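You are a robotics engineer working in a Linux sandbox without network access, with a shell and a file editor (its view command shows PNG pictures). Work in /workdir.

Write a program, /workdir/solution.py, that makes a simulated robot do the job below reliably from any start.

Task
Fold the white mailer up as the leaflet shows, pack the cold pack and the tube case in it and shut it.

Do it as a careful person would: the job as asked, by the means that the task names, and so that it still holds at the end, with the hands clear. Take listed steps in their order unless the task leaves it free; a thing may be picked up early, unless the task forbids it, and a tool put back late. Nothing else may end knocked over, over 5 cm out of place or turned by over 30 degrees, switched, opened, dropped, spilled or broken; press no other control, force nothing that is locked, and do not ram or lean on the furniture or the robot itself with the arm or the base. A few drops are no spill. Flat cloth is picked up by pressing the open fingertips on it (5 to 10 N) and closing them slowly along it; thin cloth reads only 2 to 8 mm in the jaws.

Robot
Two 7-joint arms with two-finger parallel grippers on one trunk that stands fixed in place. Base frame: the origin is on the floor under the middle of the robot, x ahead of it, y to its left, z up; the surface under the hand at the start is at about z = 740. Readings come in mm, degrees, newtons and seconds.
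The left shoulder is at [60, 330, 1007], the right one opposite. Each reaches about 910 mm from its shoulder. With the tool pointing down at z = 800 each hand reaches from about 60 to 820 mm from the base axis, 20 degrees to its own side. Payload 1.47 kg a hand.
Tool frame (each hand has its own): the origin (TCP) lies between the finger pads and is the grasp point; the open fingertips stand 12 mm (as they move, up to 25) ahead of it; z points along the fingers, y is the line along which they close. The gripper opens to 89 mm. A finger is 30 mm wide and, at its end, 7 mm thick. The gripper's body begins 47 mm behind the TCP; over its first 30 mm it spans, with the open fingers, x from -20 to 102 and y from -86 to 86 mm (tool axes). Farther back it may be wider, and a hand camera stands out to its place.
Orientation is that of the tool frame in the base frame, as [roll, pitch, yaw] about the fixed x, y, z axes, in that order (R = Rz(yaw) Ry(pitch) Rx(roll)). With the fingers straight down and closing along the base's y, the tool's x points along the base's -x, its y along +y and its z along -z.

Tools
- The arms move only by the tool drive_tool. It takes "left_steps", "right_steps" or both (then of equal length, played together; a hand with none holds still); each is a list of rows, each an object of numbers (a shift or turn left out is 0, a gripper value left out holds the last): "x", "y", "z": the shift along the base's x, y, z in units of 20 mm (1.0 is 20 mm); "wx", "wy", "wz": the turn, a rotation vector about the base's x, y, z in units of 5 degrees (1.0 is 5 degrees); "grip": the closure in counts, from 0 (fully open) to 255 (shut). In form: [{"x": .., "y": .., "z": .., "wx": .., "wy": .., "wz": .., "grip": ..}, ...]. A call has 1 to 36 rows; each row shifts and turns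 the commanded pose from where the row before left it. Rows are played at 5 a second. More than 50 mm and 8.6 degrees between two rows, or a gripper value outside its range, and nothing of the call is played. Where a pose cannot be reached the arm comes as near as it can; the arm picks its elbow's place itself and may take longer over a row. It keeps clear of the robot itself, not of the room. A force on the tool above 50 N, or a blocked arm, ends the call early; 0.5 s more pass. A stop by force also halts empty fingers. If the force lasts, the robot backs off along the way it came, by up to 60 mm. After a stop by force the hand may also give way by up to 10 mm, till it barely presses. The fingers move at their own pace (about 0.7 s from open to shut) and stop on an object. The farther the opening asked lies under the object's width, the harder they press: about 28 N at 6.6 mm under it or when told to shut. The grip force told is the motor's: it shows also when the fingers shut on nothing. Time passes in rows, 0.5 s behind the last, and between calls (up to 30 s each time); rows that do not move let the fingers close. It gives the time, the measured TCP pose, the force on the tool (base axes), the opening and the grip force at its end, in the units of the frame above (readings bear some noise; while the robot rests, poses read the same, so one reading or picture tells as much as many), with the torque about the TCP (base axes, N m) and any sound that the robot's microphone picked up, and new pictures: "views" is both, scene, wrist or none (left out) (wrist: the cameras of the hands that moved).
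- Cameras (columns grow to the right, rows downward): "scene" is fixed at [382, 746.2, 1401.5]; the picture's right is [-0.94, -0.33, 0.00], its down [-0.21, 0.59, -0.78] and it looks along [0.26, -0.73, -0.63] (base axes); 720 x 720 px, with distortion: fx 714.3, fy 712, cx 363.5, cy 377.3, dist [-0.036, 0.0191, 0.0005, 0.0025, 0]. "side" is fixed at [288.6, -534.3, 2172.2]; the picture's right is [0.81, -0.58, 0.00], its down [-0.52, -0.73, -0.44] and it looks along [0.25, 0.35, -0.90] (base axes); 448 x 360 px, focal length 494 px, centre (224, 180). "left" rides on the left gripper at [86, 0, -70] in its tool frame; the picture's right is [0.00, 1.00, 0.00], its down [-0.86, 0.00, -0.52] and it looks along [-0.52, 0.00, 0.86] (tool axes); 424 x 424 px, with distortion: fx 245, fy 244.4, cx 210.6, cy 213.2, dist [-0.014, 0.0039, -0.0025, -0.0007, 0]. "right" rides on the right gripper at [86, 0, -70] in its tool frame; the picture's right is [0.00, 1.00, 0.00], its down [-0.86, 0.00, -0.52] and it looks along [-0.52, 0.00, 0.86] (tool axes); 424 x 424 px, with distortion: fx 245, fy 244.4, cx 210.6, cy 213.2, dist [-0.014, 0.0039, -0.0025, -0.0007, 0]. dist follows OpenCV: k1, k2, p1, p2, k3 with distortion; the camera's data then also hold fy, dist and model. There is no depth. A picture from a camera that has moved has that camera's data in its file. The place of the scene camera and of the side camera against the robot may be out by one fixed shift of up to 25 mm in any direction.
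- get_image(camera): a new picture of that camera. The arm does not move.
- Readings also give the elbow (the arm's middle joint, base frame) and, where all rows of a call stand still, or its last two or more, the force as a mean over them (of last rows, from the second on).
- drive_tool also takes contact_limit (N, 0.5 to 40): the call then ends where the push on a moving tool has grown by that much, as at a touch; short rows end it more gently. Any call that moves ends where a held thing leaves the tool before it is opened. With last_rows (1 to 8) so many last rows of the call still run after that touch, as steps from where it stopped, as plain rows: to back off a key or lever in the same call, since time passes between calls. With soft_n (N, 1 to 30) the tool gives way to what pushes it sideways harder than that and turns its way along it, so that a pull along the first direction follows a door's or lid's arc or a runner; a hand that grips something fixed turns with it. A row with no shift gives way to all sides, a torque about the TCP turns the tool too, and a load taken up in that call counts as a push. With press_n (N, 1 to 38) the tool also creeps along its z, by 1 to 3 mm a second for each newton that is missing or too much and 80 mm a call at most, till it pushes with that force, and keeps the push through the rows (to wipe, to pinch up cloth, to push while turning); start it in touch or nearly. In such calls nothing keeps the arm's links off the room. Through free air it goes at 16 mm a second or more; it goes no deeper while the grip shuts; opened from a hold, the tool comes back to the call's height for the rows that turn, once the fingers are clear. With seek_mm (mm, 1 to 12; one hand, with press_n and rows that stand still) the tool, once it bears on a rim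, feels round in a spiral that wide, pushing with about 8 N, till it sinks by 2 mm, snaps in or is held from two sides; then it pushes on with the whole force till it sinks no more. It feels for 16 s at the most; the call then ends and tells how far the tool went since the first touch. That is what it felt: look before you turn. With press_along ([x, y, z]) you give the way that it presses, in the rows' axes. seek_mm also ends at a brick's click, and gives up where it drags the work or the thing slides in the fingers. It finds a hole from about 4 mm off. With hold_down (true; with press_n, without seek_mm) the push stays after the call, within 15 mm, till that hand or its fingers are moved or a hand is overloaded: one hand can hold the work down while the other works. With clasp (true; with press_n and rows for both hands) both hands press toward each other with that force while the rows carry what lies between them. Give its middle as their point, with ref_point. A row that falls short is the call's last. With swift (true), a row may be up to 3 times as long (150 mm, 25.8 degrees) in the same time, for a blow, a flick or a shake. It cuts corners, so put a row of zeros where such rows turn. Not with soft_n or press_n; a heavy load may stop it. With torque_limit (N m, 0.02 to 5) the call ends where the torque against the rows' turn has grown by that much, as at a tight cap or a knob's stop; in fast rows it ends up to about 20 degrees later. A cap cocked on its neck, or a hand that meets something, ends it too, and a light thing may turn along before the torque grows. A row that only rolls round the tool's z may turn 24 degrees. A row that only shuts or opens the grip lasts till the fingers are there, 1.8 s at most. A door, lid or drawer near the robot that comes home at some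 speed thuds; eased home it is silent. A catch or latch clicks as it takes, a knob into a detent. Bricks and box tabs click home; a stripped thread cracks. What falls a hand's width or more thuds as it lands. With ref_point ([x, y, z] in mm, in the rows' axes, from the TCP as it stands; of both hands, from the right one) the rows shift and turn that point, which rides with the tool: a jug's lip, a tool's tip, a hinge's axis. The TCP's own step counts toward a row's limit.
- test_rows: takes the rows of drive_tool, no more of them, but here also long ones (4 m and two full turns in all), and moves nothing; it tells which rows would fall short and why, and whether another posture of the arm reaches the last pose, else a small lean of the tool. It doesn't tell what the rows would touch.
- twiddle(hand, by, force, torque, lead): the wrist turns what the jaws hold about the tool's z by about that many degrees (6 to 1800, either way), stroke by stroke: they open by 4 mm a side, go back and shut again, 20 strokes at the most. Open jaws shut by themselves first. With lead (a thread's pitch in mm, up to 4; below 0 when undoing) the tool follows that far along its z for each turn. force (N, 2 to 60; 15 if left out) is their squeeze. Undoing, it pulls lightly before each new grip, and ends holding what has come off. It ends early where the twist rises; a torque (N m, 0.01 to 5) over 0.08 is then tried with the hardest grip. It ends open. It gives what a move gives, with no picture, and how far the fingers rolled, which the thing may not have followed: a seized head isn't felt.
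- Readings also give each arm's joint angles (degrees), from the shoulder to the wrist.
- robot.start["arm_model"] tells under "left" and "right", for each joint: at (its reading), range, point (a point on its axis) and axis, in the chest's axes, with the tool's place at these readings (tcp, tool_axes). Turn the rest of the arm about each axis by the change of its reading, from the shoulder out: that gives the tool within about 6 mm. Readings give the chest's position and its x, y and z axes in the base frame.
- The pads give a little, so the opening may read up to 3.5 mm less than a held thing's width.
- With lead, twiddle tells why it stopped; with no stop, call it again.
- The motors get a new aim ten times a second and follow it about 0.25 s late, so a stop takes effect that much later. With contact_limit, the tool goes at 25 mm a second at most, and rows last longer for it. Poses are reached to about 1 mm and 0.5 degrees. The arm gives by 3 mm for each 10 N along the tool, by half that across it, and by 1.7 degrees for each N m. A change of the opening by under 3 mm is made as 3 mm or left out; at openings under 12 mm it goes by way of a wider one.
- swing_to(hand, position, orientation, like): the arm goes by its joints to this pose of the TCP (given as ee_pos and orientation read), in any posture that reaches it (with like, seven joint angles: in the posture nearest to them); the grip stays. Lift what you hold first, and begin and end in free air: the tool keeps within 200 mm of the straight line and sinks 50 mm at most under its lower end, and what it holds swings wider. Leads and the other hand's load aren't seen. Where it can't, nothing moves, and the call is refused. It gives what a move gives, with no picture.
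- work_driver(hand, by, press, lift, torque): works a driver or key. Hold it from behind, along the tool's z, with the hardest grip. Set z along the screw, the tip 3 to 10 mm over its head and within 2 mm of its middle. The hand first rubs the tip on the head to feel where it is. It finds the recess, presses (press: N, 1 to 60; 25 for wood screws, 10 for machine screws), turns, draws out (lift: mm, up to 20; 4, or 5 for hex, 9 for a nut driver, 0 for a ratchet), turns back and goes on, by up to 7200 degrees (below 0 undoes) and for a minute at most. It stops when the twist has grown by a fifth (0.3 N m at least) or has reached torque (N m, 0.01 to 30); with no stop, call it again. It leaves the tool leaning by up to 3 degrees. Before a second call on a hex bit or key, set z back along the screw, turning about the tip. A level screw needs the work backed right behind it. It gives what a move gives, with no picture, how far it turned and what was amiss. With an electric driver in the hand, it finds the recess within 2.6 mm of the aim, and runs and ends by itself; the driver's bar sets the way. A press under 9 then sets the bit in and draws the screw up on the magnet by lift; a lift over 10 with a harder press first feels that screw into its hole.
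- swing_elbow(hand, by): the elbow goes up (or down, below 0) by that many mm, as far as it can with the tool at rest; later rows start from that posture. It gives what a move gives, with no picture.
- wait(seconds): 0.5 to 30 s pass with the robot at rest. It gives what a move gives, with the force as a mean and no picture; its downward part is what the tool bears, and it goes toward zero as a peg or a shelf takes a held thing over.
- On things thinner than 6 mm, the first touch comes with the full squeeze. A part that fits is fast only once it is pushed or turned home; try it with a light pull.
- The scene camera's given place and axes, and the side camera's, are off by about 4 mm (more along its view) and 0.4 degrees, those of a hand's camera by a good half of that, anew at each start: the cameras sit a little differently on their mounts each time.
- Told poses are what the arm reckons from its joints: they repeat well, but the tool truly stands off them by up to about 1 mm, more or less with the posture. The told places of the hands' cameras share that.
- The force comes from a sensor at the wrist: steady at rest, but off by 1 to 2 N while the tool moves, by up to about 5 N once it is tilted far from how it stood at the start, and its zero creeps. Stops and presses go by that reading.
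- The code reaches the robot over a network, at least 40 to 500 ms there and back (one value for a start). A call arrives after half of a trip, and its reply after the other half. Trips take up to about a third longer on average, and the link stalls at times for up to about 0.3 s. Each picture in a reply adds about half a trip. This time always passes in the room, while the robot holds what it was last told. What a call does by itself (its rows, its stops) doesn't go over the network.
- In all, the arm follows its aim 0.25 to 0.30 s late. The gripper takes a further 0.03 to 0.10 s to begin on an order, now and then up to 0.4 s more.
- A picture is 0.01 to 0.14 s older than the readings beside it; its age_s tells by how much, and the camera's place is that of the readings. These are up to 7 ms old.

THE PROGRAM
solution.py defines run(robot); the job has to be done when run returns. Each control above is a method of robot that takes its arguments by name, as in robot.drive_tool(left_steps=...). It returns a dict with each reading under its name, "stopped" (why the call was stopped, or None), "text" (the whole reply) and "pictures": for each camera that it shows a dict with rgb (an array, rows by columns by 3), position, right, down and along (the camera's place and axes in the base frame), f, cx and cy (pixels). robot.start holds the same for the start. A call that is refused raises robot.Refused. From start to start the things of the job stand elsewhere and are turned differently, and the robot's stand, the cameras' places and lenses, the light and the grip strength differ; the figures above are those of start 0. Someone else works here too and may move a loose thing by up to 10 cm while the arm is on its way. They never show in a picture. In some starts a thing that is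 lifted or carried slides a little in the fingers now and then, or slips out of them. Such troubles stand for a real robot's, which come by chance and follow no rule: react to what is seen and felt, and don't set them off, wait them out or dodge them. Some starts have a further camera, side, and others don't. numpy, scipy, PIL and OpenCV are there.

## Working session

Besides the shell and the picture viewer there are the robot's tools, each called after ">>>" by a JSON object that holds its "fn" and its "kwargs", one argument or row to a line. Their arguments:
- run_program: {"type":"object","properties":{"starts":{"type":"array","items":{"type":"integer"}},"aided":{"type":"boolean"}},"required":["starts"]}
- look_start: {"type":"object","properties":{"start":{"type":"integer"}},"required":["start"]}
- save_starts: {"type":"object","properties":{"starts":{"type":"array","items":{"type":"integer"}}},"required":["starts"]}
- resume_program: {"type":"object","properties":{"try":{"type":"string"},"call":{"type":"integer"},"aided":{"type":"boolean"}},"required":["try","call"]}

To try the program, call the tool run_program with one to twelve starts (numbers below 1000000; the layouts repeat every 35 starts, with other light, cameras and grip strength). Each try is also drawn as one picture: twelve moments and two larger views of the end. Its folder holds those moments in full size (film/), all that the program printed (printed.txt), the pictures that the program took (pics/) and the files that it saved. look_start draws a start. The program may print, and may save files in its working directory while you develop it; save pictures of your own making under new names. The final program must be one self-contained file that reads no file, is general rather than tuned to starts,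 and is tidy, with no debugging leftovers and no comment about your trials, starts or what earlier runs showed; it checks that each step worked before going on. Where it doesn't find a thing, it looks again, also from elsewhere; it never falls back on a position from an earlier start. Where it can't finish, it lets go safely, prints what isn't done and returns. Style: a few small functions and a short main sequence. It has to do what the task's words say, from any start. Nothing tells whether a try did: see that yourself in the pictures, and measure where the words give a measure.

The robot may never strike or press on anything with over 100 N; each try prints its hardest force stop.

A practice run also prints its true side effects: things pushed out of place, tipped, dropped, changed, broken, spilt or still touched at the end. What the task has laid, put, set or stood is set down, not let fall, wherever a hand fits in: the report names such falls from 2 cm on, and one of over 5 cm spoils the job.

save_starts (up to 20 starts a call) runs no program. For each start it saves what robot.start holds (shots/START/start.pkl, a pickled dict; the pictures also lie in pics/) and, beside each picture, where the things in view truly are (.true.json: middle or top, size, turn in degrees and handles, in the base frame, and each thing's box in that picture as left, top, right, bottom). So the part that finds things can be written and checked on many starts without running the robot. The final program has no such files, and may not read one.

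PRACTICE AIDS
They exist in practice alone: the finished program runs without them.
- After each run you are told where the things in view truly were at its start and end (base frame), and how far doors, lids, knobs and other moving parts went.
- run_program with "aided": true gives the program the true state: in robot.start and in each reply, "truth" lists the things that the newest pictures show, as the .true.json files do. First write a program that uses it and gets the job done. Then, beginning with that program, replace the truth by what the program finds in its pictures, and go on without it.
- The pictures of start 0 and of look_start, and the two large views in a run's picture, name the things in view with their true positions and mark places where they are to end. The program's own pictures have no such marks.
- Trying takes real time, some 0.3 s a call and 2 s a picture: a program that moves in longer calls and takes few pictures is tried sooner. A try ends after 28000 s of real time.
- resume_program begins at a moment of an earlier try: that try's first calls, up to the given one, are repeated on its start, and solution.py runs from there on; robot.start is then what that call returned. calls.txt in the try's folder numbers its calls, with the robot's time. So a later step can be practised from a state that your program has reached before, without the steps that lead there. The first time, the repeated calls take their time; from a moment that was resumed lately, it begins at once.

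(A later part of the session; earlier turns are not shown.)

View /workdir/w/m.png

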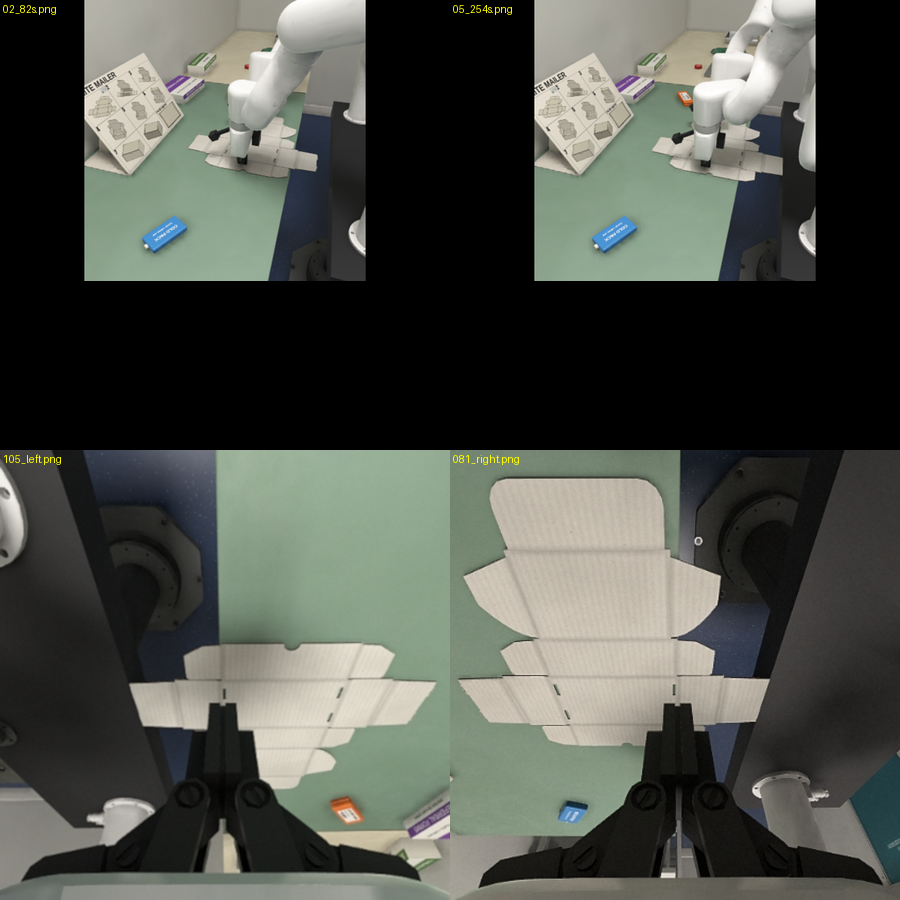

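```bash
cd /workdir; ls; ls w; wc -l w/sol.py; sed -n 1,420p w/sol.py
```

```text
pics
runs
shots
solution.py
start0
w
a.png
avg.npy
build.sh
cl.sh
dev.py
ed.py
extra_pinch.py
extra_roll.py
geo.py
grip.py
kin.py
lg.sh
lib0.py
lib1.py
m.png
mont.py
o2.py
ortho1.py
sol.py
sol_v1.py
summ.py
t1.py
t2.py
t3.py
t4.py
t5.py
t6.py
t7.py
t8.py
t9.py
tr.sh
vf.py
vi.py
vis.py
1219 w/sol.py
"""Folds the flat mailer, packs the cold pack and the tube case in it and shuts the lid.

Mailer axes: u along the long walls, v from the front wall to the lid, z up from the table.
A side is 1 for the left hand and -1 for the right; once the lid faces the robot, u * side is that hand's end.
Lengths are in mm, angles in degrees, forces in N.
"""
import contextlib
import copy
import re
from typing import NamedTuple

import cv2
import numpy as np
from scipy.ndimage import distance_transform_edt, map_coordinates
from scipy.spatial.transform import Rotation

TABLE = 740.0
CARD = 3.0
TIP = 24.0
FULL_GAP = 88.8
SIDES = {1: 'left', -1: 'right'}
ITEMS = {'cold pack': (104, 55, 17), 'tube case': (125, 48, 22)}
ROUNDING = (3, 2.8, 4.5)
X, Y, Z = np.eye(3)


class Trouble(Exception):
    """A step did not turn out as it should."""


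def require(condition, otherwise):
    if not condition:
        raise Trouble(otherwise)


# ---------------------------------------------------------------- geometry

def vec(*a):
    return np.array(a, float)


def sin(a):
    return np.sin(np.radians(a))


def cos(a):
    return np.cos(np.radians(a))


def wrap(a):
    return (a + 180) % 360 - 180


def turn(axis, angle):
    x, y, z = axis
    k = vec((0, -z, y), (z, 0, -x), (-y, x, 0))
    return np.eye(3) + sin(angle) * k + (1 - cos(angle)) * k @ k


def from_rotvec(w):
    return Rotation.from_rotvec(np.radians(w)).as_matrix()


def to_rotvec(R):
    return np.degrees(Rotation.from_matrix(R).as_rotvec())


def pointing(fingers, camera):
    return np.c_[camera, np.cross(fingers, camera), fingers]


def tool(side, lean=0, ahead=0, camera=0):
    """Fingers down, the camera swung from ahead toward the hand's own side, the body leaned outward and ahead."""
    return turn(Y, ahead) @ turn(X, -side * lean) @ pointing(-Z, vec(cos(camera), side * sin(camera), 0))


class Frame:
    """A place and heading on the table."""

    def __init__(self, x, y, yaw):
        self.x, self.y, self.yaw = x, y, yaw
        self.origin, self.R = vec(x, y, TABLE), turn(Z, yaw)

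    def __call__(self, u, v, z):
        return self.origin + self.along(u, v, z)

    def along(self, u, v, z=0):
        return self.R @ vec(u, v, z)

    def local(self, point):
        return (point - self.origin) @ self.R

    def tool(self, side, lean=0, ahead=0, camera=0):
        return turn(Z, self.yaw - 90) @ tool(side, lean, ahead, camera)

    def toward(self, other, steps):
        change = vec(other.x - self.x, other.y - self.y, wrap(other.yaw - self.yaw))
        return [Frame(*(vec(self.x, self.y, self.yaw) + change * f)) for f in np.linspace(0, 1, steps + 1)]


def blank_panels():
    """name -> (parent, point on its crease, outward direction, outline), as the blank lies flat."""
    def mirrored(points, su, sv=1):
        return [(su * u, sv * v) for u, v in points]

    def strip(half, a, b):
        return [(-half, a), (half, a), (half, b), (-half, b)]

    flap = [(77, 221.5), (77, 260), (74, 268.5), (67.5, 275), (59, 278)]
    ear = [(90, 56.5), (138.7, 56.5), (138.7, 98), (115, 114), (90, 114)]
    wing = [(82, 119), (100, 124), (120, 140), (135, 162), (135, 197), (82, 215)]
    roll = (('outer wall', 93.2, 156.4, 55, 55), ('wall top', 156.4, 163.1, 51, 51),
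            ('inner wall', 163.1, 223.3, 51, 48.5))
    panels = {
        'floor': (None, None, None, strip(93, -54, 54)),
        'front wall': ('floor', (0, -54), (0, -1), strip(90, -54, -116.5)),
        'back wall': ('floor', (0, 54), (0, 1), strip(90, 54, 116.8)),
        'lid': ('back wall', (0, 116.8), (0, 1), strip(82, 116.8, 221.5)),
        'flap': ('lid', (0, 221.5), (0, 1), flap + mirrored(flap, -1)),
    }
    for s, side in SIDES.items():
        panels[f'{side} front ear'] = 'front wall', (90 * s, 0), (s, 0), mirrored(ear, s, -1)
        panels[f'{side} back ear'] = 'back wall', (90 * s, 0), (s, 0), mirrored(ear, s)
        panels[f'{side} wing'] = 'lid', (82 * s, 0), (s, 0), mirrored(wing, s)
        parent = 'floor'
        for part, a, b, wide, narrow in roll:
            outline = [(a, wide), (b, narrow), (b, -narrow), (a, -wide)]
            panels[f'{side} {part}'] = parent, (a * s, 0), (s, 0), mirrored(outline, s)
            parent = f'{side} {part}'
    return panels


PANELS = blank_panels()


def slabs(frame, angles):
    """The corners of both faces of every panel in the base frame, with the creases at these angles."""
    poses, corners = {}, []
    for name, (parent, crease, out, outline) in PANELS.items():
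        R, t = poses.get(parent, (frame.R, frame(0, 0, CARD / 2)))
        if angles.get(name):
            Q, p = turn((out[1], -out[0], 0), angles[name]), vec(*crease, 0)
            R, t = R @ Q, t + R @ (p - Q @ p)
        poses[name] = R, t
        middle = np.array(outline) @ R[:, :2].T + t
        corners.append(np.r_[middle - R[:, 2] * CARD / 2, middle + R[:, 2] * CARD / 2])
    return corners


def block(middle, R, size):
    signs = [(a, b, c) for a in (-1, 1) for b in (-1, 1) for c in (-1, 1)]
    return middle + (np.array(signs) * size / 2) @ R.T


# ---------------------------------------------------------------- vision

CELL = 4
GRID = np.stack(np.meshgrid(np.arange(120, 1040, CELL), np.arange(-780, 820, CELL), [TABLE], indexing='ij'), -1)[:, :, 0]


def paint(canvas, pixels):
    hull = cv2.convexHull(np.clip(pixels, -4000, 4000).astype(np.float32))
    cv2.fillConvexPoly(canvas, np.round(hull * 16).astype(np.int32), 1, shift=4)


def cells(points):
    """Column and row in GRID of points."""
    return ((points - GRID[0, 0]) / CELL)[..., 1::-1]


def balanced(rgb):
    """Brightness and the shares of red, green and blue, with the cast taken out by the green table's known colour."""
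    def split(rgb):
        return rgb.mean(2), *(rgb.transpose(2, 0, 1) / (rgb.mean(2) + 10))

    rgb = cv2.GaussianBlur(np.asarray(rgb, np.float32), (0, 0), 0.7)
    light, r, g, b = split(rgb)
    tint = cv2.blur(g - (r + b) / 2, (5, 5)) * (light > 55)
    return split(rgb * vec(126, 152, 138) / np.median(rgb[tint > np.percentile(tint, 95) - 0.06], 0))


class Picture:
    """A hand camera's picture with its geometry and with how much each pixel looks like table, floor or card."""

    def __init__(self, camera, data, error):
        self.camera, self.error = camera, error
        self.position = np.array(data['position'], float)
        self.axes = np.array([data['right'], data['down'], data['along']], float)
        self.focal, self.centre = vec(data['f'], data.get('fy', data['f'])), vec(data['cx'], data['cy'])
        self.dist = np.array(data.get('dist', np.zeros(5)), float)
        light, r, g, b = balanced(data['rgb'])
        gripper = (light < 42) | (np.arange(len(light))[:, None] > self.centre[1] + 0.62 * self.focal[1])
        self.table = np.clip((g - (r + b) / 2) / 0.135, 0, 1) * ~gripper
        self.ground = np.where(gripper, np.nan, np.maximum(self.table, np.clip((b - r - 0.1) / 0.2, 0, 1)))
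        self.card = np.nan_to_num(1 - self.ground) * (light > 90) * (r - b < 0.25)
        self.colours = {'cold pack': (g - r > 0.3) & (b - g > 0.22) & ~gripper,
                        'tube case': (r - g > 0.35) & (g - b > 0.2) & ~gripper}

    def project(self, points):
        """Pixels of points; error is how far the camera is off its told pose (shift and turn, own axes)."""
        p = ((points - self.position) @ self.axes.T - self.error[:3]) @ from_rotvec(self.error[3:])
        flat = p[..., :2] / np.maximum(p[..., 2:], 15)
        near = np.clip(flat, -1.1, 1.1)
        k1, k2, p1, p2, k3 = self.dist
        r = (near ** 2).sum(-1, keepdims=True)
        bent = flat * (1 + r * (k1 + r * (k2 + r * k3))) + 2 * near * (near @ vec(p2, p1))[..., None] + r * vec(p2, p1)
        return bent * self.focal + self.centre

    def sample(self, layer, pixels, outside=0.0):
        return map_coordinates(layer.astype(np.float32), [pixels[..., 1], pixels[..., 0]], order=1, cval=outside)

    def from_above(self, layer, height=0):
        return self.sample(layer, self.project(GRID + Z * height))

    def cover(self, solids):
        mask = np.zeros(self.table.shape, np.uint8)
        for corners in solids:
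            paint(mask, self.project(corners))
        return mask

    def silhouette(self, solids):
        """Points along the outline of convex solids, each as a share t of the way from corner i to corner j."""
        corners, first = np.concatenate(solids), np.cumsum([0] + [len(s) for s in solids])
        pixels = np.clip(self.project(corners), -4000, 4000).astype(np.float32)
        hulls = [cv2.convexHull(pixels[a:b], returnPoints=False)[:, 0] + a for a, b in zip(first, first[1:])]
        i, j = np.concatenate(hulls), np.concatenate([np.roll(hull, -1) for hull in hulls])
        counts = np.minimum(np.linalg.norm(pixels[j] - pixels[i], axis=1) // 4, 200).astype(int)
        t = np.concatenate([(np.arange(n) + 0.5) / max(n, 1) for n in counts])[:, None]
        i, j = np.repeat(i, counts), np.repeat(j, counts)
        at, edge = self.project(corners[i] * (1 - t) + corners[j] * t), pixels[j] - pixels[i]
        normal = edge[:, ::-1] * (1, -1) / np.linalg.norm(edge, axis=1, keepdims=True)
        beyond = at[:, None] + vec(2, 4, 6)[:, None] * normal[:, None]
        free = self.sample(self.cover(solids), beyond, 1).sum(1) < 0.2
        return [a[free] for a in (i, j, t, at, normal)]

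    def match(self, solids, reach):
        """Those silhouette points where the ground begins within reach pixels, and where it does."""
        i, j, t, at, normal = self.silhouette(solids)
        offsets = np.arange(-reach - 4, reach + 5)
        profiles = self.sample(self.ground, at[:, None] + offsets[:, None] * normal[:, None], np.nan)
        windows = np.lib.stride_tricks.sliding_window_view(profiles, 9, axis=1)
        step = np.nan_to_num(windows[..., 5:].mean(-1) - windows[..., :4].mean(-1))
        best = np.argmax(step - 0.3 * np.abs(offsets[4:-4]) / (reach + 1), axis=1)
        window = windows[np.arange(len(best)), best]
        low, high = window[:, :2].mean(1), window[:, -2:].mean(1)
        share = np.clip((window[:, 2:7] - low[:, None]) / np.maximum(high - low, 0.1)[:, None], 0, 1)
        found = at + normal * (offsets[4:-4][best] + 2.5 - share.sum(1))[:, None]
        good = (high - low > 0.5) & (high > 0.7) & np.isfinite(found[:, 0])
        return [a[good] for a in (i, j, t, normal, found)]


def fit(model, guess, spread, pictures, reaches=(16, 12, 8, 4, 3)):
    """Adjusts guess till the silhouettes of the solids model(guess) lie on those in the pictures.

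    Returns the values, their uncertainties and how many silhouette points agree with them.
    """
    guess, spread = np.array(guess, float), np.array(spread, float)
    values = guess.copy()

    def misses(values):
        corners = np.concatenate(model(values))
        return np.concatenate([((p.project(corners[i] * (1 - t) + corners[j] * t) - found) * normal).sum(1)
                               for p, (i, j, t, normal, found) in zip(pictures, matches)])

    for reach in reaches:
        solids = model(values)
        matches = [p.match(solids, reach) for p in pictures]
        miss, step = misses(values), np.zeros(len(values))
        J = np.stack([(misses(values + d) - miss) / 0.05 for d in np.eye(len(values)) * 0.05], 1)
        for scale in reach / vec(1, 2, 3, 3):
            weight = 0.25 / (1 + ((miss + J @ step) / scale) ** 2) ** 2
            H = J.T @ (J * weight[:, None]) + np.diag(spread ** -2)
            step = np.linalg.solve(H, (guess - values) / spread ** 2 - J.T @ (weight * miss))
        values = values + step
    return values, np.sqrt(np.diag(np.linalg.inv(H))), int((np.abs(misses(values)) < 1.5).sum())


def bare_share(pictures, solids, apart_from=(), layer='table'):
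    """How much of what these solids would hide is seen to be bare."""
    shown = []
    for p in pictures:
        inside = cv2.erode(p.cover(solids), np.ones((3, 3))) > cv2.dilate(p.cover(apart_from), np.ones((3, 3)))
        shown.append(getattr(p, layer)[inside] > 0.7)
    shown = np.concatenate(shown)
    return shown.sum() / max(shown.size, 30)


def search(pictures, near, angles, span):
    """The place and heading, anywhere on the table, that explains the card in the pictures best."""
    views = [(p.position, p.from_above(p.card - p.table)) for p in pictures]
    best_score, best = -np.inf, None
    for yaw in near.yaw + np.arange(-span, span, 4):
        score, solids = 0, slabs(Frame(near.x, near.y, yaw), angles)
        for eye, view in views:
            shape = np.zeros((181, 181), np.float32)
            for corners in solids:
                shadow = eye + (corners - eye) * (TABLE - eye[2]) / (corners[:, 2:] - eye[2])
                paint(shape, cells(shadow) - cells(near.origin) + 90)
            rim = cv2.dilate(shape, np.ones((15, 15))) - shape
            score = score + cv2.filter2D(view, -1, shape / shape.sum() - 0.7 * rim / rim.sum(),
                                         borderType=cv2.BORDER_CONSTANT)
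        if score.max() > best_score:
            best_score, best = score.max(), Frame(*GRID[np.unravel_index(score.argmax(), score.shape)][:2], yaw)
    return best


def table_edge(pictures):
    """The x of the table's front edge."""
    table = np.max([p.from_above(p.table) for p in pictures], 0)
    table = table[:, np.abs(GRID[0, :, 1]) < 450]
    begins = np.argmax(cv2.blur(table, (1, 7)) > 0.8, 0)
    row = int(np.percentile(begins[begins > 8], 25))
    clear = table[row - 8:row + 3, np.abs(begins - row) <= 1]
    low, high = np.median(clear[:2]), np.median(clear[-2:])
    return GRID[row + 2, 0, 0] + CELL * (0.5 - np.median(np.clip((clear - low) / (high - low), 0, 1).sum(0)))


def fit_item(picture, name, placed, guess, spread):
    """Fits the item to the patch of its colour; placed(values) gives its middle and its axes."""
    def model(values):
        return [block(*placed(values), vec(*ITEMS[name]) - ROUNDING)]

    near = cv2.dilate(picture.cover(model(guess)), np.ones((41, 41)))
    patch = cv2.morphologyEx(picture.colours[name] * near, cv2.MORPH_OPEN, np.ones((2, 2)), anchor=(0, 0))
    patch = picture.colours[name] * cv2.dilate(patch, np.ones((3, 3)))
    require(patch.sum() > 30, f'the {name} is not where it should be')
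    mask = np.zeros(patch.shape, np.float32)
    paint(mask, np.argwhere(patch)[:, ::-1])
    picture = copy.copy(picture)
    picture.ground = picture.ground * 0 + 1 - cv2.GaussianBlur(mask, (0, 0), 0.7)
    return fit(model, guess, spread, [picture], (20, 12, 6, 4))[0]


def find_item(pictures, name, edge, level=0):
    """Where the item lies, level above the table, by the picture that shows most of it; None if none does."""
    length, width, height = ITEMS[name]
    seen = []
    for p in pictures:
        patch = (p.from_above(p.colours[name], level + height) > 0.3) & (GRID[..., 0] > edge - 30)
        patch = cv2.morphologyEx(patch.astype(np.uint8), cv2.MORPH_CLOSE, np.ones((5, 5)))
        for outline in cv2.findContours(patch, cv2.RETR_EXTERNAL, cv2.CHAIN_APPROX_NONE)[0]:
            (x, y), (a, b), yaw = cv2.minAreaRect(GRID[outline[:, 0, 1], outline[:, 0, 0], :2].astype(np.float32))
            misfit = abs(max(a, b) - length) + abs(min(a, b) - width)
            if misfit < 70:
                seen.append((misfit, (x, y, yaw + 90 * (b > a)), p))
    if not seen:
        return None
    _, guess, picture = min(seen, key=lambda s: s[0])
    return Frame(*fit_item(picture, name, lambda v: (vec(v[0], v[1], TABLE + level + height / 2), turn(Z, v[2])),
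                           guess, (8, 8, 6)))


# ---------------------------------------------------------------- motion

class Pose(NamedTuple):
    """Where the shut fingertips would be, the tool's axes, and the opening (None keeps it)."""
    tip: np.ndarray
    R: np.ndarray
    gap: float = None

    def moved(self, by):
        return self._replace(tip=self.tip + by)


def fingertips(point, R, gap):
    """The pose that has the middle between the fingertips at point; they draw back as they open."""
    return Pose(point + R[:, 2] * (54.7 - np.sqrt(55 ** 2 - (gap / 2 - 8.9) ** 2)), R, gap)


def resting(point, R):
    """The pose in which the lowest corner of the shut fingertips is level with point."""
    return Pose(point + Z * (15 * abs(R[2, 0]) + 7 * abs(R[2, 1])), R, 0)


class Link:
    """The robot, its latest readings and the count of the clicks it has heard."""

    def __init__(self, robot):
        self.robot, self.readings, self.clicks = robot, dict(robot.start), 0

    def call(self, control, **arguments):
        try:
            reply = getattr(self.robot, control)(**arguments)
        except self.robot.Refused as refusal:
            raise Trouble(refusal) from refusal
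        self.readings.update(reply)
        self.clicks += ' '.join(re.findall(r'heard:.*', reply['text'])).count('click')
        return reply


class Hand:
    def __init__(self, link, side):
        self.link, self.side, self.name = link, side, SIDES[side]
        self.shoulder = vec(60, 330 * side, TABLE)
        self.camera_error = np.zeros(6)
        self.resync()

    def read(self, what):
        return np.array(self.link.readings[f'{self.name}_{what}'], float)

    def grips(self, width):
        return max(width - 4, 1) < self.read('grip_width') < width + 2.5 and self.read('grasp_force') > 8

    def resync(self):
        """Takes the measured pose as the commanded one."""
        R = Rotation.from_euler('xyz', self.read('orientation'), degrees=True).as_matrix()
        self.aim = Pose(self.read('ee_pos') + R[:, 2] * TIP, R)

    def go(self, *poses, **options):
        return drive({self: poses}, **options)

    def shift(self, by, **options):
        return self.go(self.aim.moved(by), **options)

    def set_gap(self, gap):
        self.go(self.aim._replace(gap=gap), rows=5)

    def bear_down(self, force):
        self.go(self.aim, rows=5, press_n=force, hold_down=True, press_along=[0, 0, -1])
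```

```bash
cd /workdir; sed -n 420,830p w/sol.py
```

```text
    def swing(self, pose, lean=0, camera=0, flipped=False):
        """Goes to pose with the elbow up; a flipped wrist leaves more room close to the shoulder."""
        away = pose.tip - self.shoulder
        inward = np.degrees(np.arctan2(-self.side * away[1], away[0]))
        like = vec(inward, 0, 0, 125, 1.3 * lean, 60, inward + camera - 1.3 * lean)
        if flipped:
            like[4:] = like[4] - 180, -like[5], like[6] + 180
        try:
            reply = self.link.call(
                'swing_to', hand=self.name, position=(pose.tip - pose.R[:, 2] * TIP).tolist(), like=like.tolist(),
                orientation=Rotation.from_matrix(pose.R).as_euler('xyz', degrees=True).tolist())
        except Trouble:
            self.go(pose)
            return
        self.resync()
        require(not reply['stopped'], reply['stopped'])
        self.aim = pose._replace(gap=None)

    def reaching(self, point, R):
        """R, leaned toward the shoulder by as much as it takes to reach point."""
        away = (point - self.shoulder) * (1, 1, 0)
        far = np.linalg.norm(away)
        reach = 707 - (point[2] - TABLE + 47) ** 2 / 1250
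        return turn(np.cross(away / far, Z), np.clip((far - reach) / 4.4, 0, 35)) @ R

    def within_reach(self, pose):
        return pose._replace(R=self.reaching(pose.tip, pose.R))

    def picture(self):
        return Picture(self.name, self.link.call('get_image', camera=self.name)['pictures'][self.name], self.camera_error)


def in_between(paths, step, rows):
    """Splits each hand's path into poses one row apart, in step with the other hand's."""
    ways = {hand: [hand.aim] for hand in paths}
    for targets in zip(*paths.values()):
        legs = [(way, way[-1], target, to_rotvec(target.R @ way[-1].R.T)) for way, target in zip(ways.values(), targets)]
        n = max(max(np.linalg.norm(b.tip - a.tip) / step, np.linalg.norm(w) / 8) for _, a, b, w in legs)
        for f in np.linspace(0, 1, max(rows, int(np.ceil(n - 1e-6))) + 1)[1:]:
            for way, a, b, w in legs:
                way.append(Pose(a.tip + (b.tip - a.tip) * f, from_rotvec(w * f) @ a.R, b.gap))
    return {hand: way[1:] for hand, way in ways.items()}


def row(a, b):
    shift = b.tip - a.tip - (b.R - a.R)[:, 2] * TIP
    values = dict(zip(('x', 'y', 'z', 'wx', 'wy', 'wz'), np.r_[shift / 20, to_rotvec(b.R @ a.R.T) / 5].tolist()))
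    if b.gap is not None:
        values['grip'] = int(round(255 * (1 - b.gap / FULL_GAP)))
    return values


def drive(paths, step=40, rows=1, carrying=False, **options):
    """Moves hands along their paths, at most step a row; tells whether a touch that was asked for ended it."""
    ways = in_between(paths, step, rows)
    while any(ways.values()):
        steps = {f'{hand.name}_steps': [row(a, b) for a, b in zip([hand.aim] + way, way[:36])]
                 for hand, way in ways.items()}
        reply = next(iter(ways)).link.call('drive_tool', **steps, **options)
        stop, short = reply['stopped'] or '', re.search(r'.*out of reach.*', reply['text'])
        played = int(re.search(r'row (\d+)', stop).group(1)) - 1 if 'left the tool' in stop else 36
        for hand, way in ways.items():
            hand.aim = way[:36][-1]._replace(gap=None)
            if stop or short:
                hand.resync()
            del way[:played]
        require(not short, short and short.group())
        if 'as much as was asked' in stop:
            return True
        require(not stop or 'left the tool' in stop and not carrying, stop)
    return False


# ---------------------------------------------------------------- keeping track of the mailer

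class Job:
    """What is known of the table and the mailer, and which hand holds the front wall."""

    def __init__(self, robot):
        self.link = Link(robot)
        self.hands = {side: Hand(self.link, side) for side in SIDES}
        self.box, self.edge, self.lid_side, self.holder = Frame(560, 0, 0), None, None, None
        self.folds = {name: (0, 1) for name in PANELS if name != 'floor'}
        self.angles = dict.fromkeys(self.folds, 0)
        self.pictures, self.bent_from, self.rolled = [], {}, set()

    def expect(self, name, angle, spread):
        if abs(angle - self.folds[name][0]) > 10:
            self.bent_from.setdefault(name, self.folds[name][0])
        self.folds[name] = angle, spread

    def wait(self, seconds):
        self.link.call('wait', seconds=seconds)

    def free_hands(self):
        return [hand for hand in self.hands.values() if hand is not self.holder]


def overview(job, x=560):
    """Pictures of the whole table from high up."""
    for hand in sorted(job.hands.values(), key=lambda h: h.side * h.aim.tip[1]):
        hand.swing(Pose(vec(x, 300 * hand.side, TABLE + 320), tool(hand.side, ahead=-20)))
    drive({hand: [hand.aim._replace(gap=0)] for hand in job.hands.values()}, rows=4)
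    return [hand.picture() for hand in job.hands.values()]


def viewpoint(job, hand, back=30):
    return Pose(vec(job.box.x - back, job.box.y + 200 * hand.side, TABLE + 200), tool(hand.side, 10, camera=90), 0)


def fit_mailer(pictures, box, folds, slack):
    """How well the pictures bear out the refitted mailer (0 if they do not), its place and its creases."""
    def model(values):
        return slabs(Frame(*values[:3]), dict(zip(folds, values[3:])))

    angles, spreads = zip(*folds.values())
    values, doubt, support = fit(model, (box.x, box.y, box.yaw, *angles), (slack, slack, slack / 2, *spreads), pictures)
    solids = model(values)
    in_view = sum(np.isfinite(p.sample(p.ground, p.silhouette(solids)[3], np.nan)).sum() for p in pictures)
    good = support > max(35, 0.4 * in_view) and max(doubt[:3] * (1, 1, 2)) < 2.5 and bare_share(pictures, solids) < 0.03
    return support * good, Frame(*values[:3]), dict(zip(folds, values[3:]))


def locate(job, pictures, slack=15, span=0):
    """Refits the mailer, whose latest folds may have come only part of the way; tells whether it was found.

    With a span it may lie anywhere, turned by up to that much.
    """
    found = []
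    for share in np.linspace(1, 0, 5 if job.bent_from else 1):
        partly = {n: (a + share * (job.folds[n][0] - a), 10) for n, a in job.bent_from.items() if share < 1}
        folds = {**job.folds, **partly}
        box = search(pictures, job.box, {n: a for n, (a, _) in folds.items()}, span) if span else job.box
        support, box, angles = fit_mailer(pictures, box, folds, slack)
        found.append((support * (0.88 if partly else 1), box, angles, partly))
    support, box, angles, partly = max(found, key=lambda f: f[0])
    if support:
        job.box, job.angles, job.pictures, job.bent_from = box, angles, pictures, {}
        job.folds.update({name: (angles[name], 10) for name in partly})
    return support > 0


def look(job, hands=None, back=30, slack=15):
    """Takes the free hands to their viewpoints and locates the mailer anew; returns how far it has moved."""
    hands, last = hands or job.free_hands(), job.box
    drive({hand: [viewpoint(job, hand, back)] for hand in hands})
    pictures = [hand.picture() for hand in hands]
    require(locate(job, pictures, slack) or locate(job, pictures, span=48), 'the mailer does not look as it should')
    return np.linalg.norm(job.box.origin - last.origin) + 1.5 * abs(wrap(job.box.yaw - last.yaw))


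def find_mailer(job):
    """Searches the whole table from high up, from further places if need be, and then looks from close by."""
    pictures = []
    for x in (560, 440, 640):
        pictures += overview(job, x)
        if locate(job, pictures, span=64 if job.lid_side else 180):
            look(job)
            return pictures + job.pictures
    raise Trouble('the mailer is not to be seen')


def survey(job):
    """Finds the blank and the table's edge, and corrects the hand cameras by their views of the blank."""
    def model(values):
        for hand, error in zip(job.hands.values(), values[3:].reshape(2, 6)):
            hand.camera_error[:] = error
        return slabs(Frame(*values[:3]), {})

    pictures = find_mailer(job)
    values, _, _ = fit(model, [job.box.x, job.box.y, job.box.yaw] + [0] * 12,
                       [10, 10, 5] + 2 * [2, 2, 3.5, 0.3, 0.3, 0.3], pictures, (8, 4, 3, 3))
    job.box, job.edge, job.pictures = Frame(*values[:3]), table_edge(pictures), pictures
    job.lid_side = 1 if cos(job.box.yaw) > 0 else -1


def require_angle(job, name, low, high):
    require(low < job.angles[name] < high, f'the {name} stands at {job.angles[name]:.0f} degrees')


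def require_raised(job, name):
    """The table or the floor has to show where the panel would be if it still stood out flat."""
    flat = slabs(job.box, {**job.angles, name: 0})[list(PANELS).index(name)]
    require(bare_share(job.pictures, [flat], slabs(job.box, job.angles), 'ground') > 0.4, f'the {name} is not folded')


# ---------------------------------------------------------------- items

def grasp_heading(hand, item):
    """The camera's swing with which the jaws close across the item."""
    return wrap(2 * (item.yaw * hand.side - 45)) / 2 + 45


def over_item(hand, item, height):
    return hand.within_reach(Pose(item(0, 0, height), tool(hand.side, camera=grasp_heading(hand, item)), FULL_GAP))


def spot_item(job, name, pictures):
    """Finds an item in these pictures, or else from high up."""
    item = find_item(pictures, name, job.edge)
    for x in (560, 660, 440):
        item = item or find_item(overview(job, x), name, job.edge)
    require(item, f'the {name} is not to be seen')
    return item


def pick(job, hand, name, item):
    """Looks at the item from close by, grips it across its width and lifts it a little; returns where it lay."""
    width = ITEMS[name][1]
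    hand.swing(over_item(hand, item, 190), camera=grasp_heading(hand, item))
    for _ in range(4):
        hand.go(over_item(hand, item, 110), rows=4)
        last, item = item, find_item([hand.picture()], name, job.edge)
        require(item, f'the {name} is not where it was')
        if np.linalg.norm(item.origin - last.origin) < 15:
            break
    R = over_item(hand, item, 24).R
    grip = fingertips(item(0, 0, 8), R, width)._replace(gap=width + 24)
    hand.go(grip.moved(-R[:, 2] * 40))
    require(not hand.go(grip, step=5, contact_limit=10), f'the fingers meet something at the {name}')
    hand.set_gap(width - 8)
    require(hand.grips(width), f'the {name} is not in the jaws')
    hand.shift(Z * 16, step=8, carrying=True)
    return item


def in_hand(hand, name):
    """The held item's middle and axes in the tool's frame, seen by the hand's own camera."""
    def held(values):
        return vec(values[0], 0, values[1]), turn(Y, values[2])

    def placed(values):
        middle, axes = held(values)
        return hand.aim.tip + hand.aim.R @ middle, hand.aim.R @ axes

    picture = hand.picture()
    require(hand.grips(ITEMS[name][1]), f'the {name} has slipped out')
    return held(fit_item(picture, name, placed, (0, 5 - ITEMS[name][2] / 2, 0), (12, 4, 8)))


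def holding_at(place, level, name, held, R):
    """The pose that has the held item flat at place, level above the table; R is the upright tool to turn from."""
    middle, axes = held
    R = R @ axes.T
    return Pose(place + Z * (level + ITEMS[name][2] / 2) - R @ middle, R)


def work_area(job):
    """The cells that the blank and the lowered hands will pass over."""
    frames = [job.box]
    while next_place(frames[-1], job) and len(frames) < 60:
        frames += frames[-1].toward(next_place(frames[-1], job), 4)
    bench = bench_place(job)
    area = np.zeros(GRID.shape[:2], np.uint8)
    for frame in frames:
        paint(area, cells(np.concatenate(slabs(frame, {}))))
    for frame in frames[-1].toward(bench, 8):
        paint(area, cells(block(frame.origin, frame.R, (450, 130, 0))))
    paint(area, cells(block(bench(0, -25, 0), bench.R, (730, 50, 0))))
    paint(area, cells(block(bench.origin, bench.R, (460, 230, 0))))
    return area


def set_aside(job, name, side, survey_pictures):
    """Moves the item to the nearest free place on the table if it lies in the way of the folding."""
    hand, item = job.hands[side], spot_item(job, name, survey_pictures)
    footprint = np.zeros(GRID.shape[:2], np.uint8)
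    paint(footprint, cells(block(item.origin, item.R, ITEMS[name])))
    to_work = distance_transform_edt(work_area(job) == 0) * CELL
    if to_work[footprint > 0].min() > 25:
        return
    bare = np.max([p.from_above(p.table) for p in survey_pictures], 0) > 0.6
    to_rim = distance_transform_edt(bare | (cv2.dilate(footprint, np.ones((15, 15))) > 0)) * CELL
    reach = np.linalg.norm(GRID - hand.shoulder, axis=2)
    score = np.minimum(np.minimum(to_work - 30, to_rim - 10), 70) - 0.02 * np.linalg.norm(GRID - item.origin, axis=2)
    score[(reach < 280) | (reach > 695) | (GRID[..., 1] * side < 200)] = -np.inf
    place = GRID[np.unravel_index(score.argmax(), score.shape)]
    item = pick(job, hand, name, item)
    hand.shift(place - item.origin, step=25, carrying=True)
    upright = tool(side, camera=grasp_heading(hand, item))
    hand.go(holding_at(place, -1, name, in_hand(hand, name), upright), step=4, contact_limit=5)
    hand.set_gap(ITEMS[name][1] + 20)
    hand.go(hand.aim.moved(Z * 30), hand.within_reach(hand.aim.moved(Z * 110)))
    parked = find_item([hand.picture()], name, job.edge)
    require(parked and np.linalg.norm(parked.origin - place) < 25, f'the {name} is not where it was put')
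    hand.go(hand.within_reach(hand.aim.moved(Z * 90)))


# ---------------------------------------------------------------- laying the blank and raising its long walls

def next_place(box, job):
    """Where the next stroke is to take the blank, or None once it lies right.

    It is to lie with its lid to one side and a corner of its front wall and of its flap over the table's edge,
    so that a finger gets under them.
    """
    angle = wrap(90 - 88 * job.lid_side - box.yaw)
    shift = vec(job.edge + (32 if abs(angle) < 18 else 135) - box.x, -55 * job.lid_side - box.y)
    if abs(angle) < 2.5 and abs(shift[0]) < 6 and abs(shift[1]) < 25:
        return None
    shift *= 60 / max(np.linalg.norm(shift), 60)
    return Frame(box.x + shift[0], box.y + shift[1], box.yaw + np.clip(angle, -48, 48))


def bench_place(job):
    """Where the box stands for the rest of the work: the lid toward the robot, an end toward each hand."""
    return Frame(max(job.edge + 70, 460), 0, 90)


def stroke(job, goal):
    """Drags the blank toward goal under a fingertip of each hand; the blank lags behind them."""
    box = job.box
    shift, angle = (goal.origin - box.origin) / 0.72, wrap(goal.yaw - box.yaw) / 0.58
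    shares = np.linspace(0, 1, max(2, int(abs(angle) / 6) + 1) + 1)
    turns = [turn(Z, angle * (f - 0.5)) for f in shares]
    ways = {hand: np.array([box(0, 18, CARD) + shift * (f - 0.2) + Q @ Y * 95 * side for f, Q in zip(shares, turns)])
            for side, hand in job.hands.items()}
    inward = X * max(0, job.edge + 30 - min(way[:, 0].min() for way in ways.values()))
    paths = {hand: [resting(p, hand.reaching(p, Q @ tool(hand.side, 10))) for p, Q in zip(way + inward, turns)]
             for hand, way in ways.items()}
    drive({hand: [path[0].moved(Z * z) for z in (70, 9, 0)] for hand, path in paths.items()})
    press = dict(press_n=5, press_along=[0, 0, -1])
    drive({hand: path[:1] for hand, path in paths.items()}, rows=4, **press)
    drive({hand: path[1:] for hand, path in paths.items()}, step=6, contact_limit=25, **press)
    drive({hand: [hand.aim.moved(Z * 70)] for hand in paths})
    for hand in paths:
        hand.resync()
    job.box = goal


def lay_blank(job):
    for hand in job.hands.values():
        hand.swing(viewpoint(job, hand), 10, 90)
    for _ in range(14):
        look(job, slack=30)
        goal = next_place(job.box, job)
        if goal is None:
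            return
        stroke(job, goal)
    raise Trouble('the blank does not come to lie at the edge')


def behind_panel(box, crease, out, angle, length, lane):
    """The shut fingers, leaned outward, as they bear a panel of this length at angle; lane is along its crease."""
    def heading(a):
        return box.along(*out) * cos(a) + Z * sin(a)

    hinge = box(*(vec(*crease) + np.abs(out[::-1]) * lane), CARD / 2)
    panel, inward, body, back = heading(angle), heading(angle + 90), heading(50), heading(140)
    if angle < 50:
        tip = hinge + length * panel - 13 * back - 28 * body
    else:
        corners = [a * back + b * body for a, b in ((7, 0), (13, 8), (-7, 0), (-13, 8))]
        tip = hinge + (length - 20) * panel - max(corners, key=lambda c: c @ inward)
    across = np.cross(Z, heading(0))
    return Pose(tip - inward * CARD / 2, pointing(-body, across * np.sign(across[0])), 0)


def sweep(box, crease, out, *keys):
    """The poses of behind_panel through keys of (angle, length, lane)."""
    filled = [vec(*keys[0])]
    for a, b in zip(np.array(keys), np.array(keys[1:])):
        filled += list(np.linspace(a, b, int(np.ceil(max(np.abs(b - a) / (5, 20, 20)))) + 1)[1:])
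    return [behind_panel(box, crease, out, *key) for key in filled]


def pin_floor(job, hand, u, v, lean):
    """Holds the blank down with a fingertip and has the other hand see that it lies where it did."""
    pose = resting(job.box(u, v, CARD), tool(hand.side, lean))
    hand.go(pose.moved(job.box.along(0, -33, 90)), pose.moved(job.box.along(0, -33, 10)), pose.moved(Z * 10))
    hand.go(pose, step=5)
    hand.bear_down(20)
    require(look(job, [job.hands[-hand.side]]) < 10, 'the blank has been moved')


def lift_off(hand, height, back=0):
    hand.go(hand.aim.moved(Z * 15), hand.aim.moved(Z * height - hand.aim.R[:, 2] * back), step=25)
    hand.resync()


def overfold(job, hand, end, length, there, back):
    """Comes under a long wall's free edge beside the table, bends it far past upright and lets it take the set."""
    box, out = job.box, (0, end)
    lane = (job.edge - 41 - box(0, end * (54 + length), 0)[0]) / box.R[0, 0]
    require(abs(lane) < 98, 'the blank has moved off the edge')
    poses = sweep(box, (0, 54 * end), out, (-5, length, lane), (there[0][0], length, lane), *there[1:])
    square = turn(Z, 90 - 90 * job.lid_side - box.yaw)
    poses = [pose._replace(R=square @ pose.R) if pose.tip[2] < TABLE - 10 else pose for pose in poses]
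    before, clear = (poses[0].moved(vec(0, y * end * job.lid_side, z)) for y, z in ((40, 0), (130, 220)))
    cramped = job.edge < 320
    hand.swing(clear, lean=40, flipped=cramped)
    hand.go(before.moved(Z * 110), before)
    hand.go(*poses, step=20)
    job.wait(30)
    poses = sweep(box, (0, 54 * end), out, there[-1], *back)
    hand.go(*poses, poses[-1].moved(box.along(*out) * 30), step=20)
    hand.go(clear)
    if cramped:
        hand.swing(clear, lean=40)


def raise_back_wall(job):
    lay_blank(job)
    s = job.lid_side
    pusher, holder, lane = job.hands[s], job.hands[-s], -20 * s
    pin_floor(job, holder, -15 * s, -38, 50)
    job.expect('back wall', 82, 8)
    job.expect('lid', 0, 1.5)
    for side in SIDES.values():
        job.expect(f'{side} back ear', -9, 4)
```

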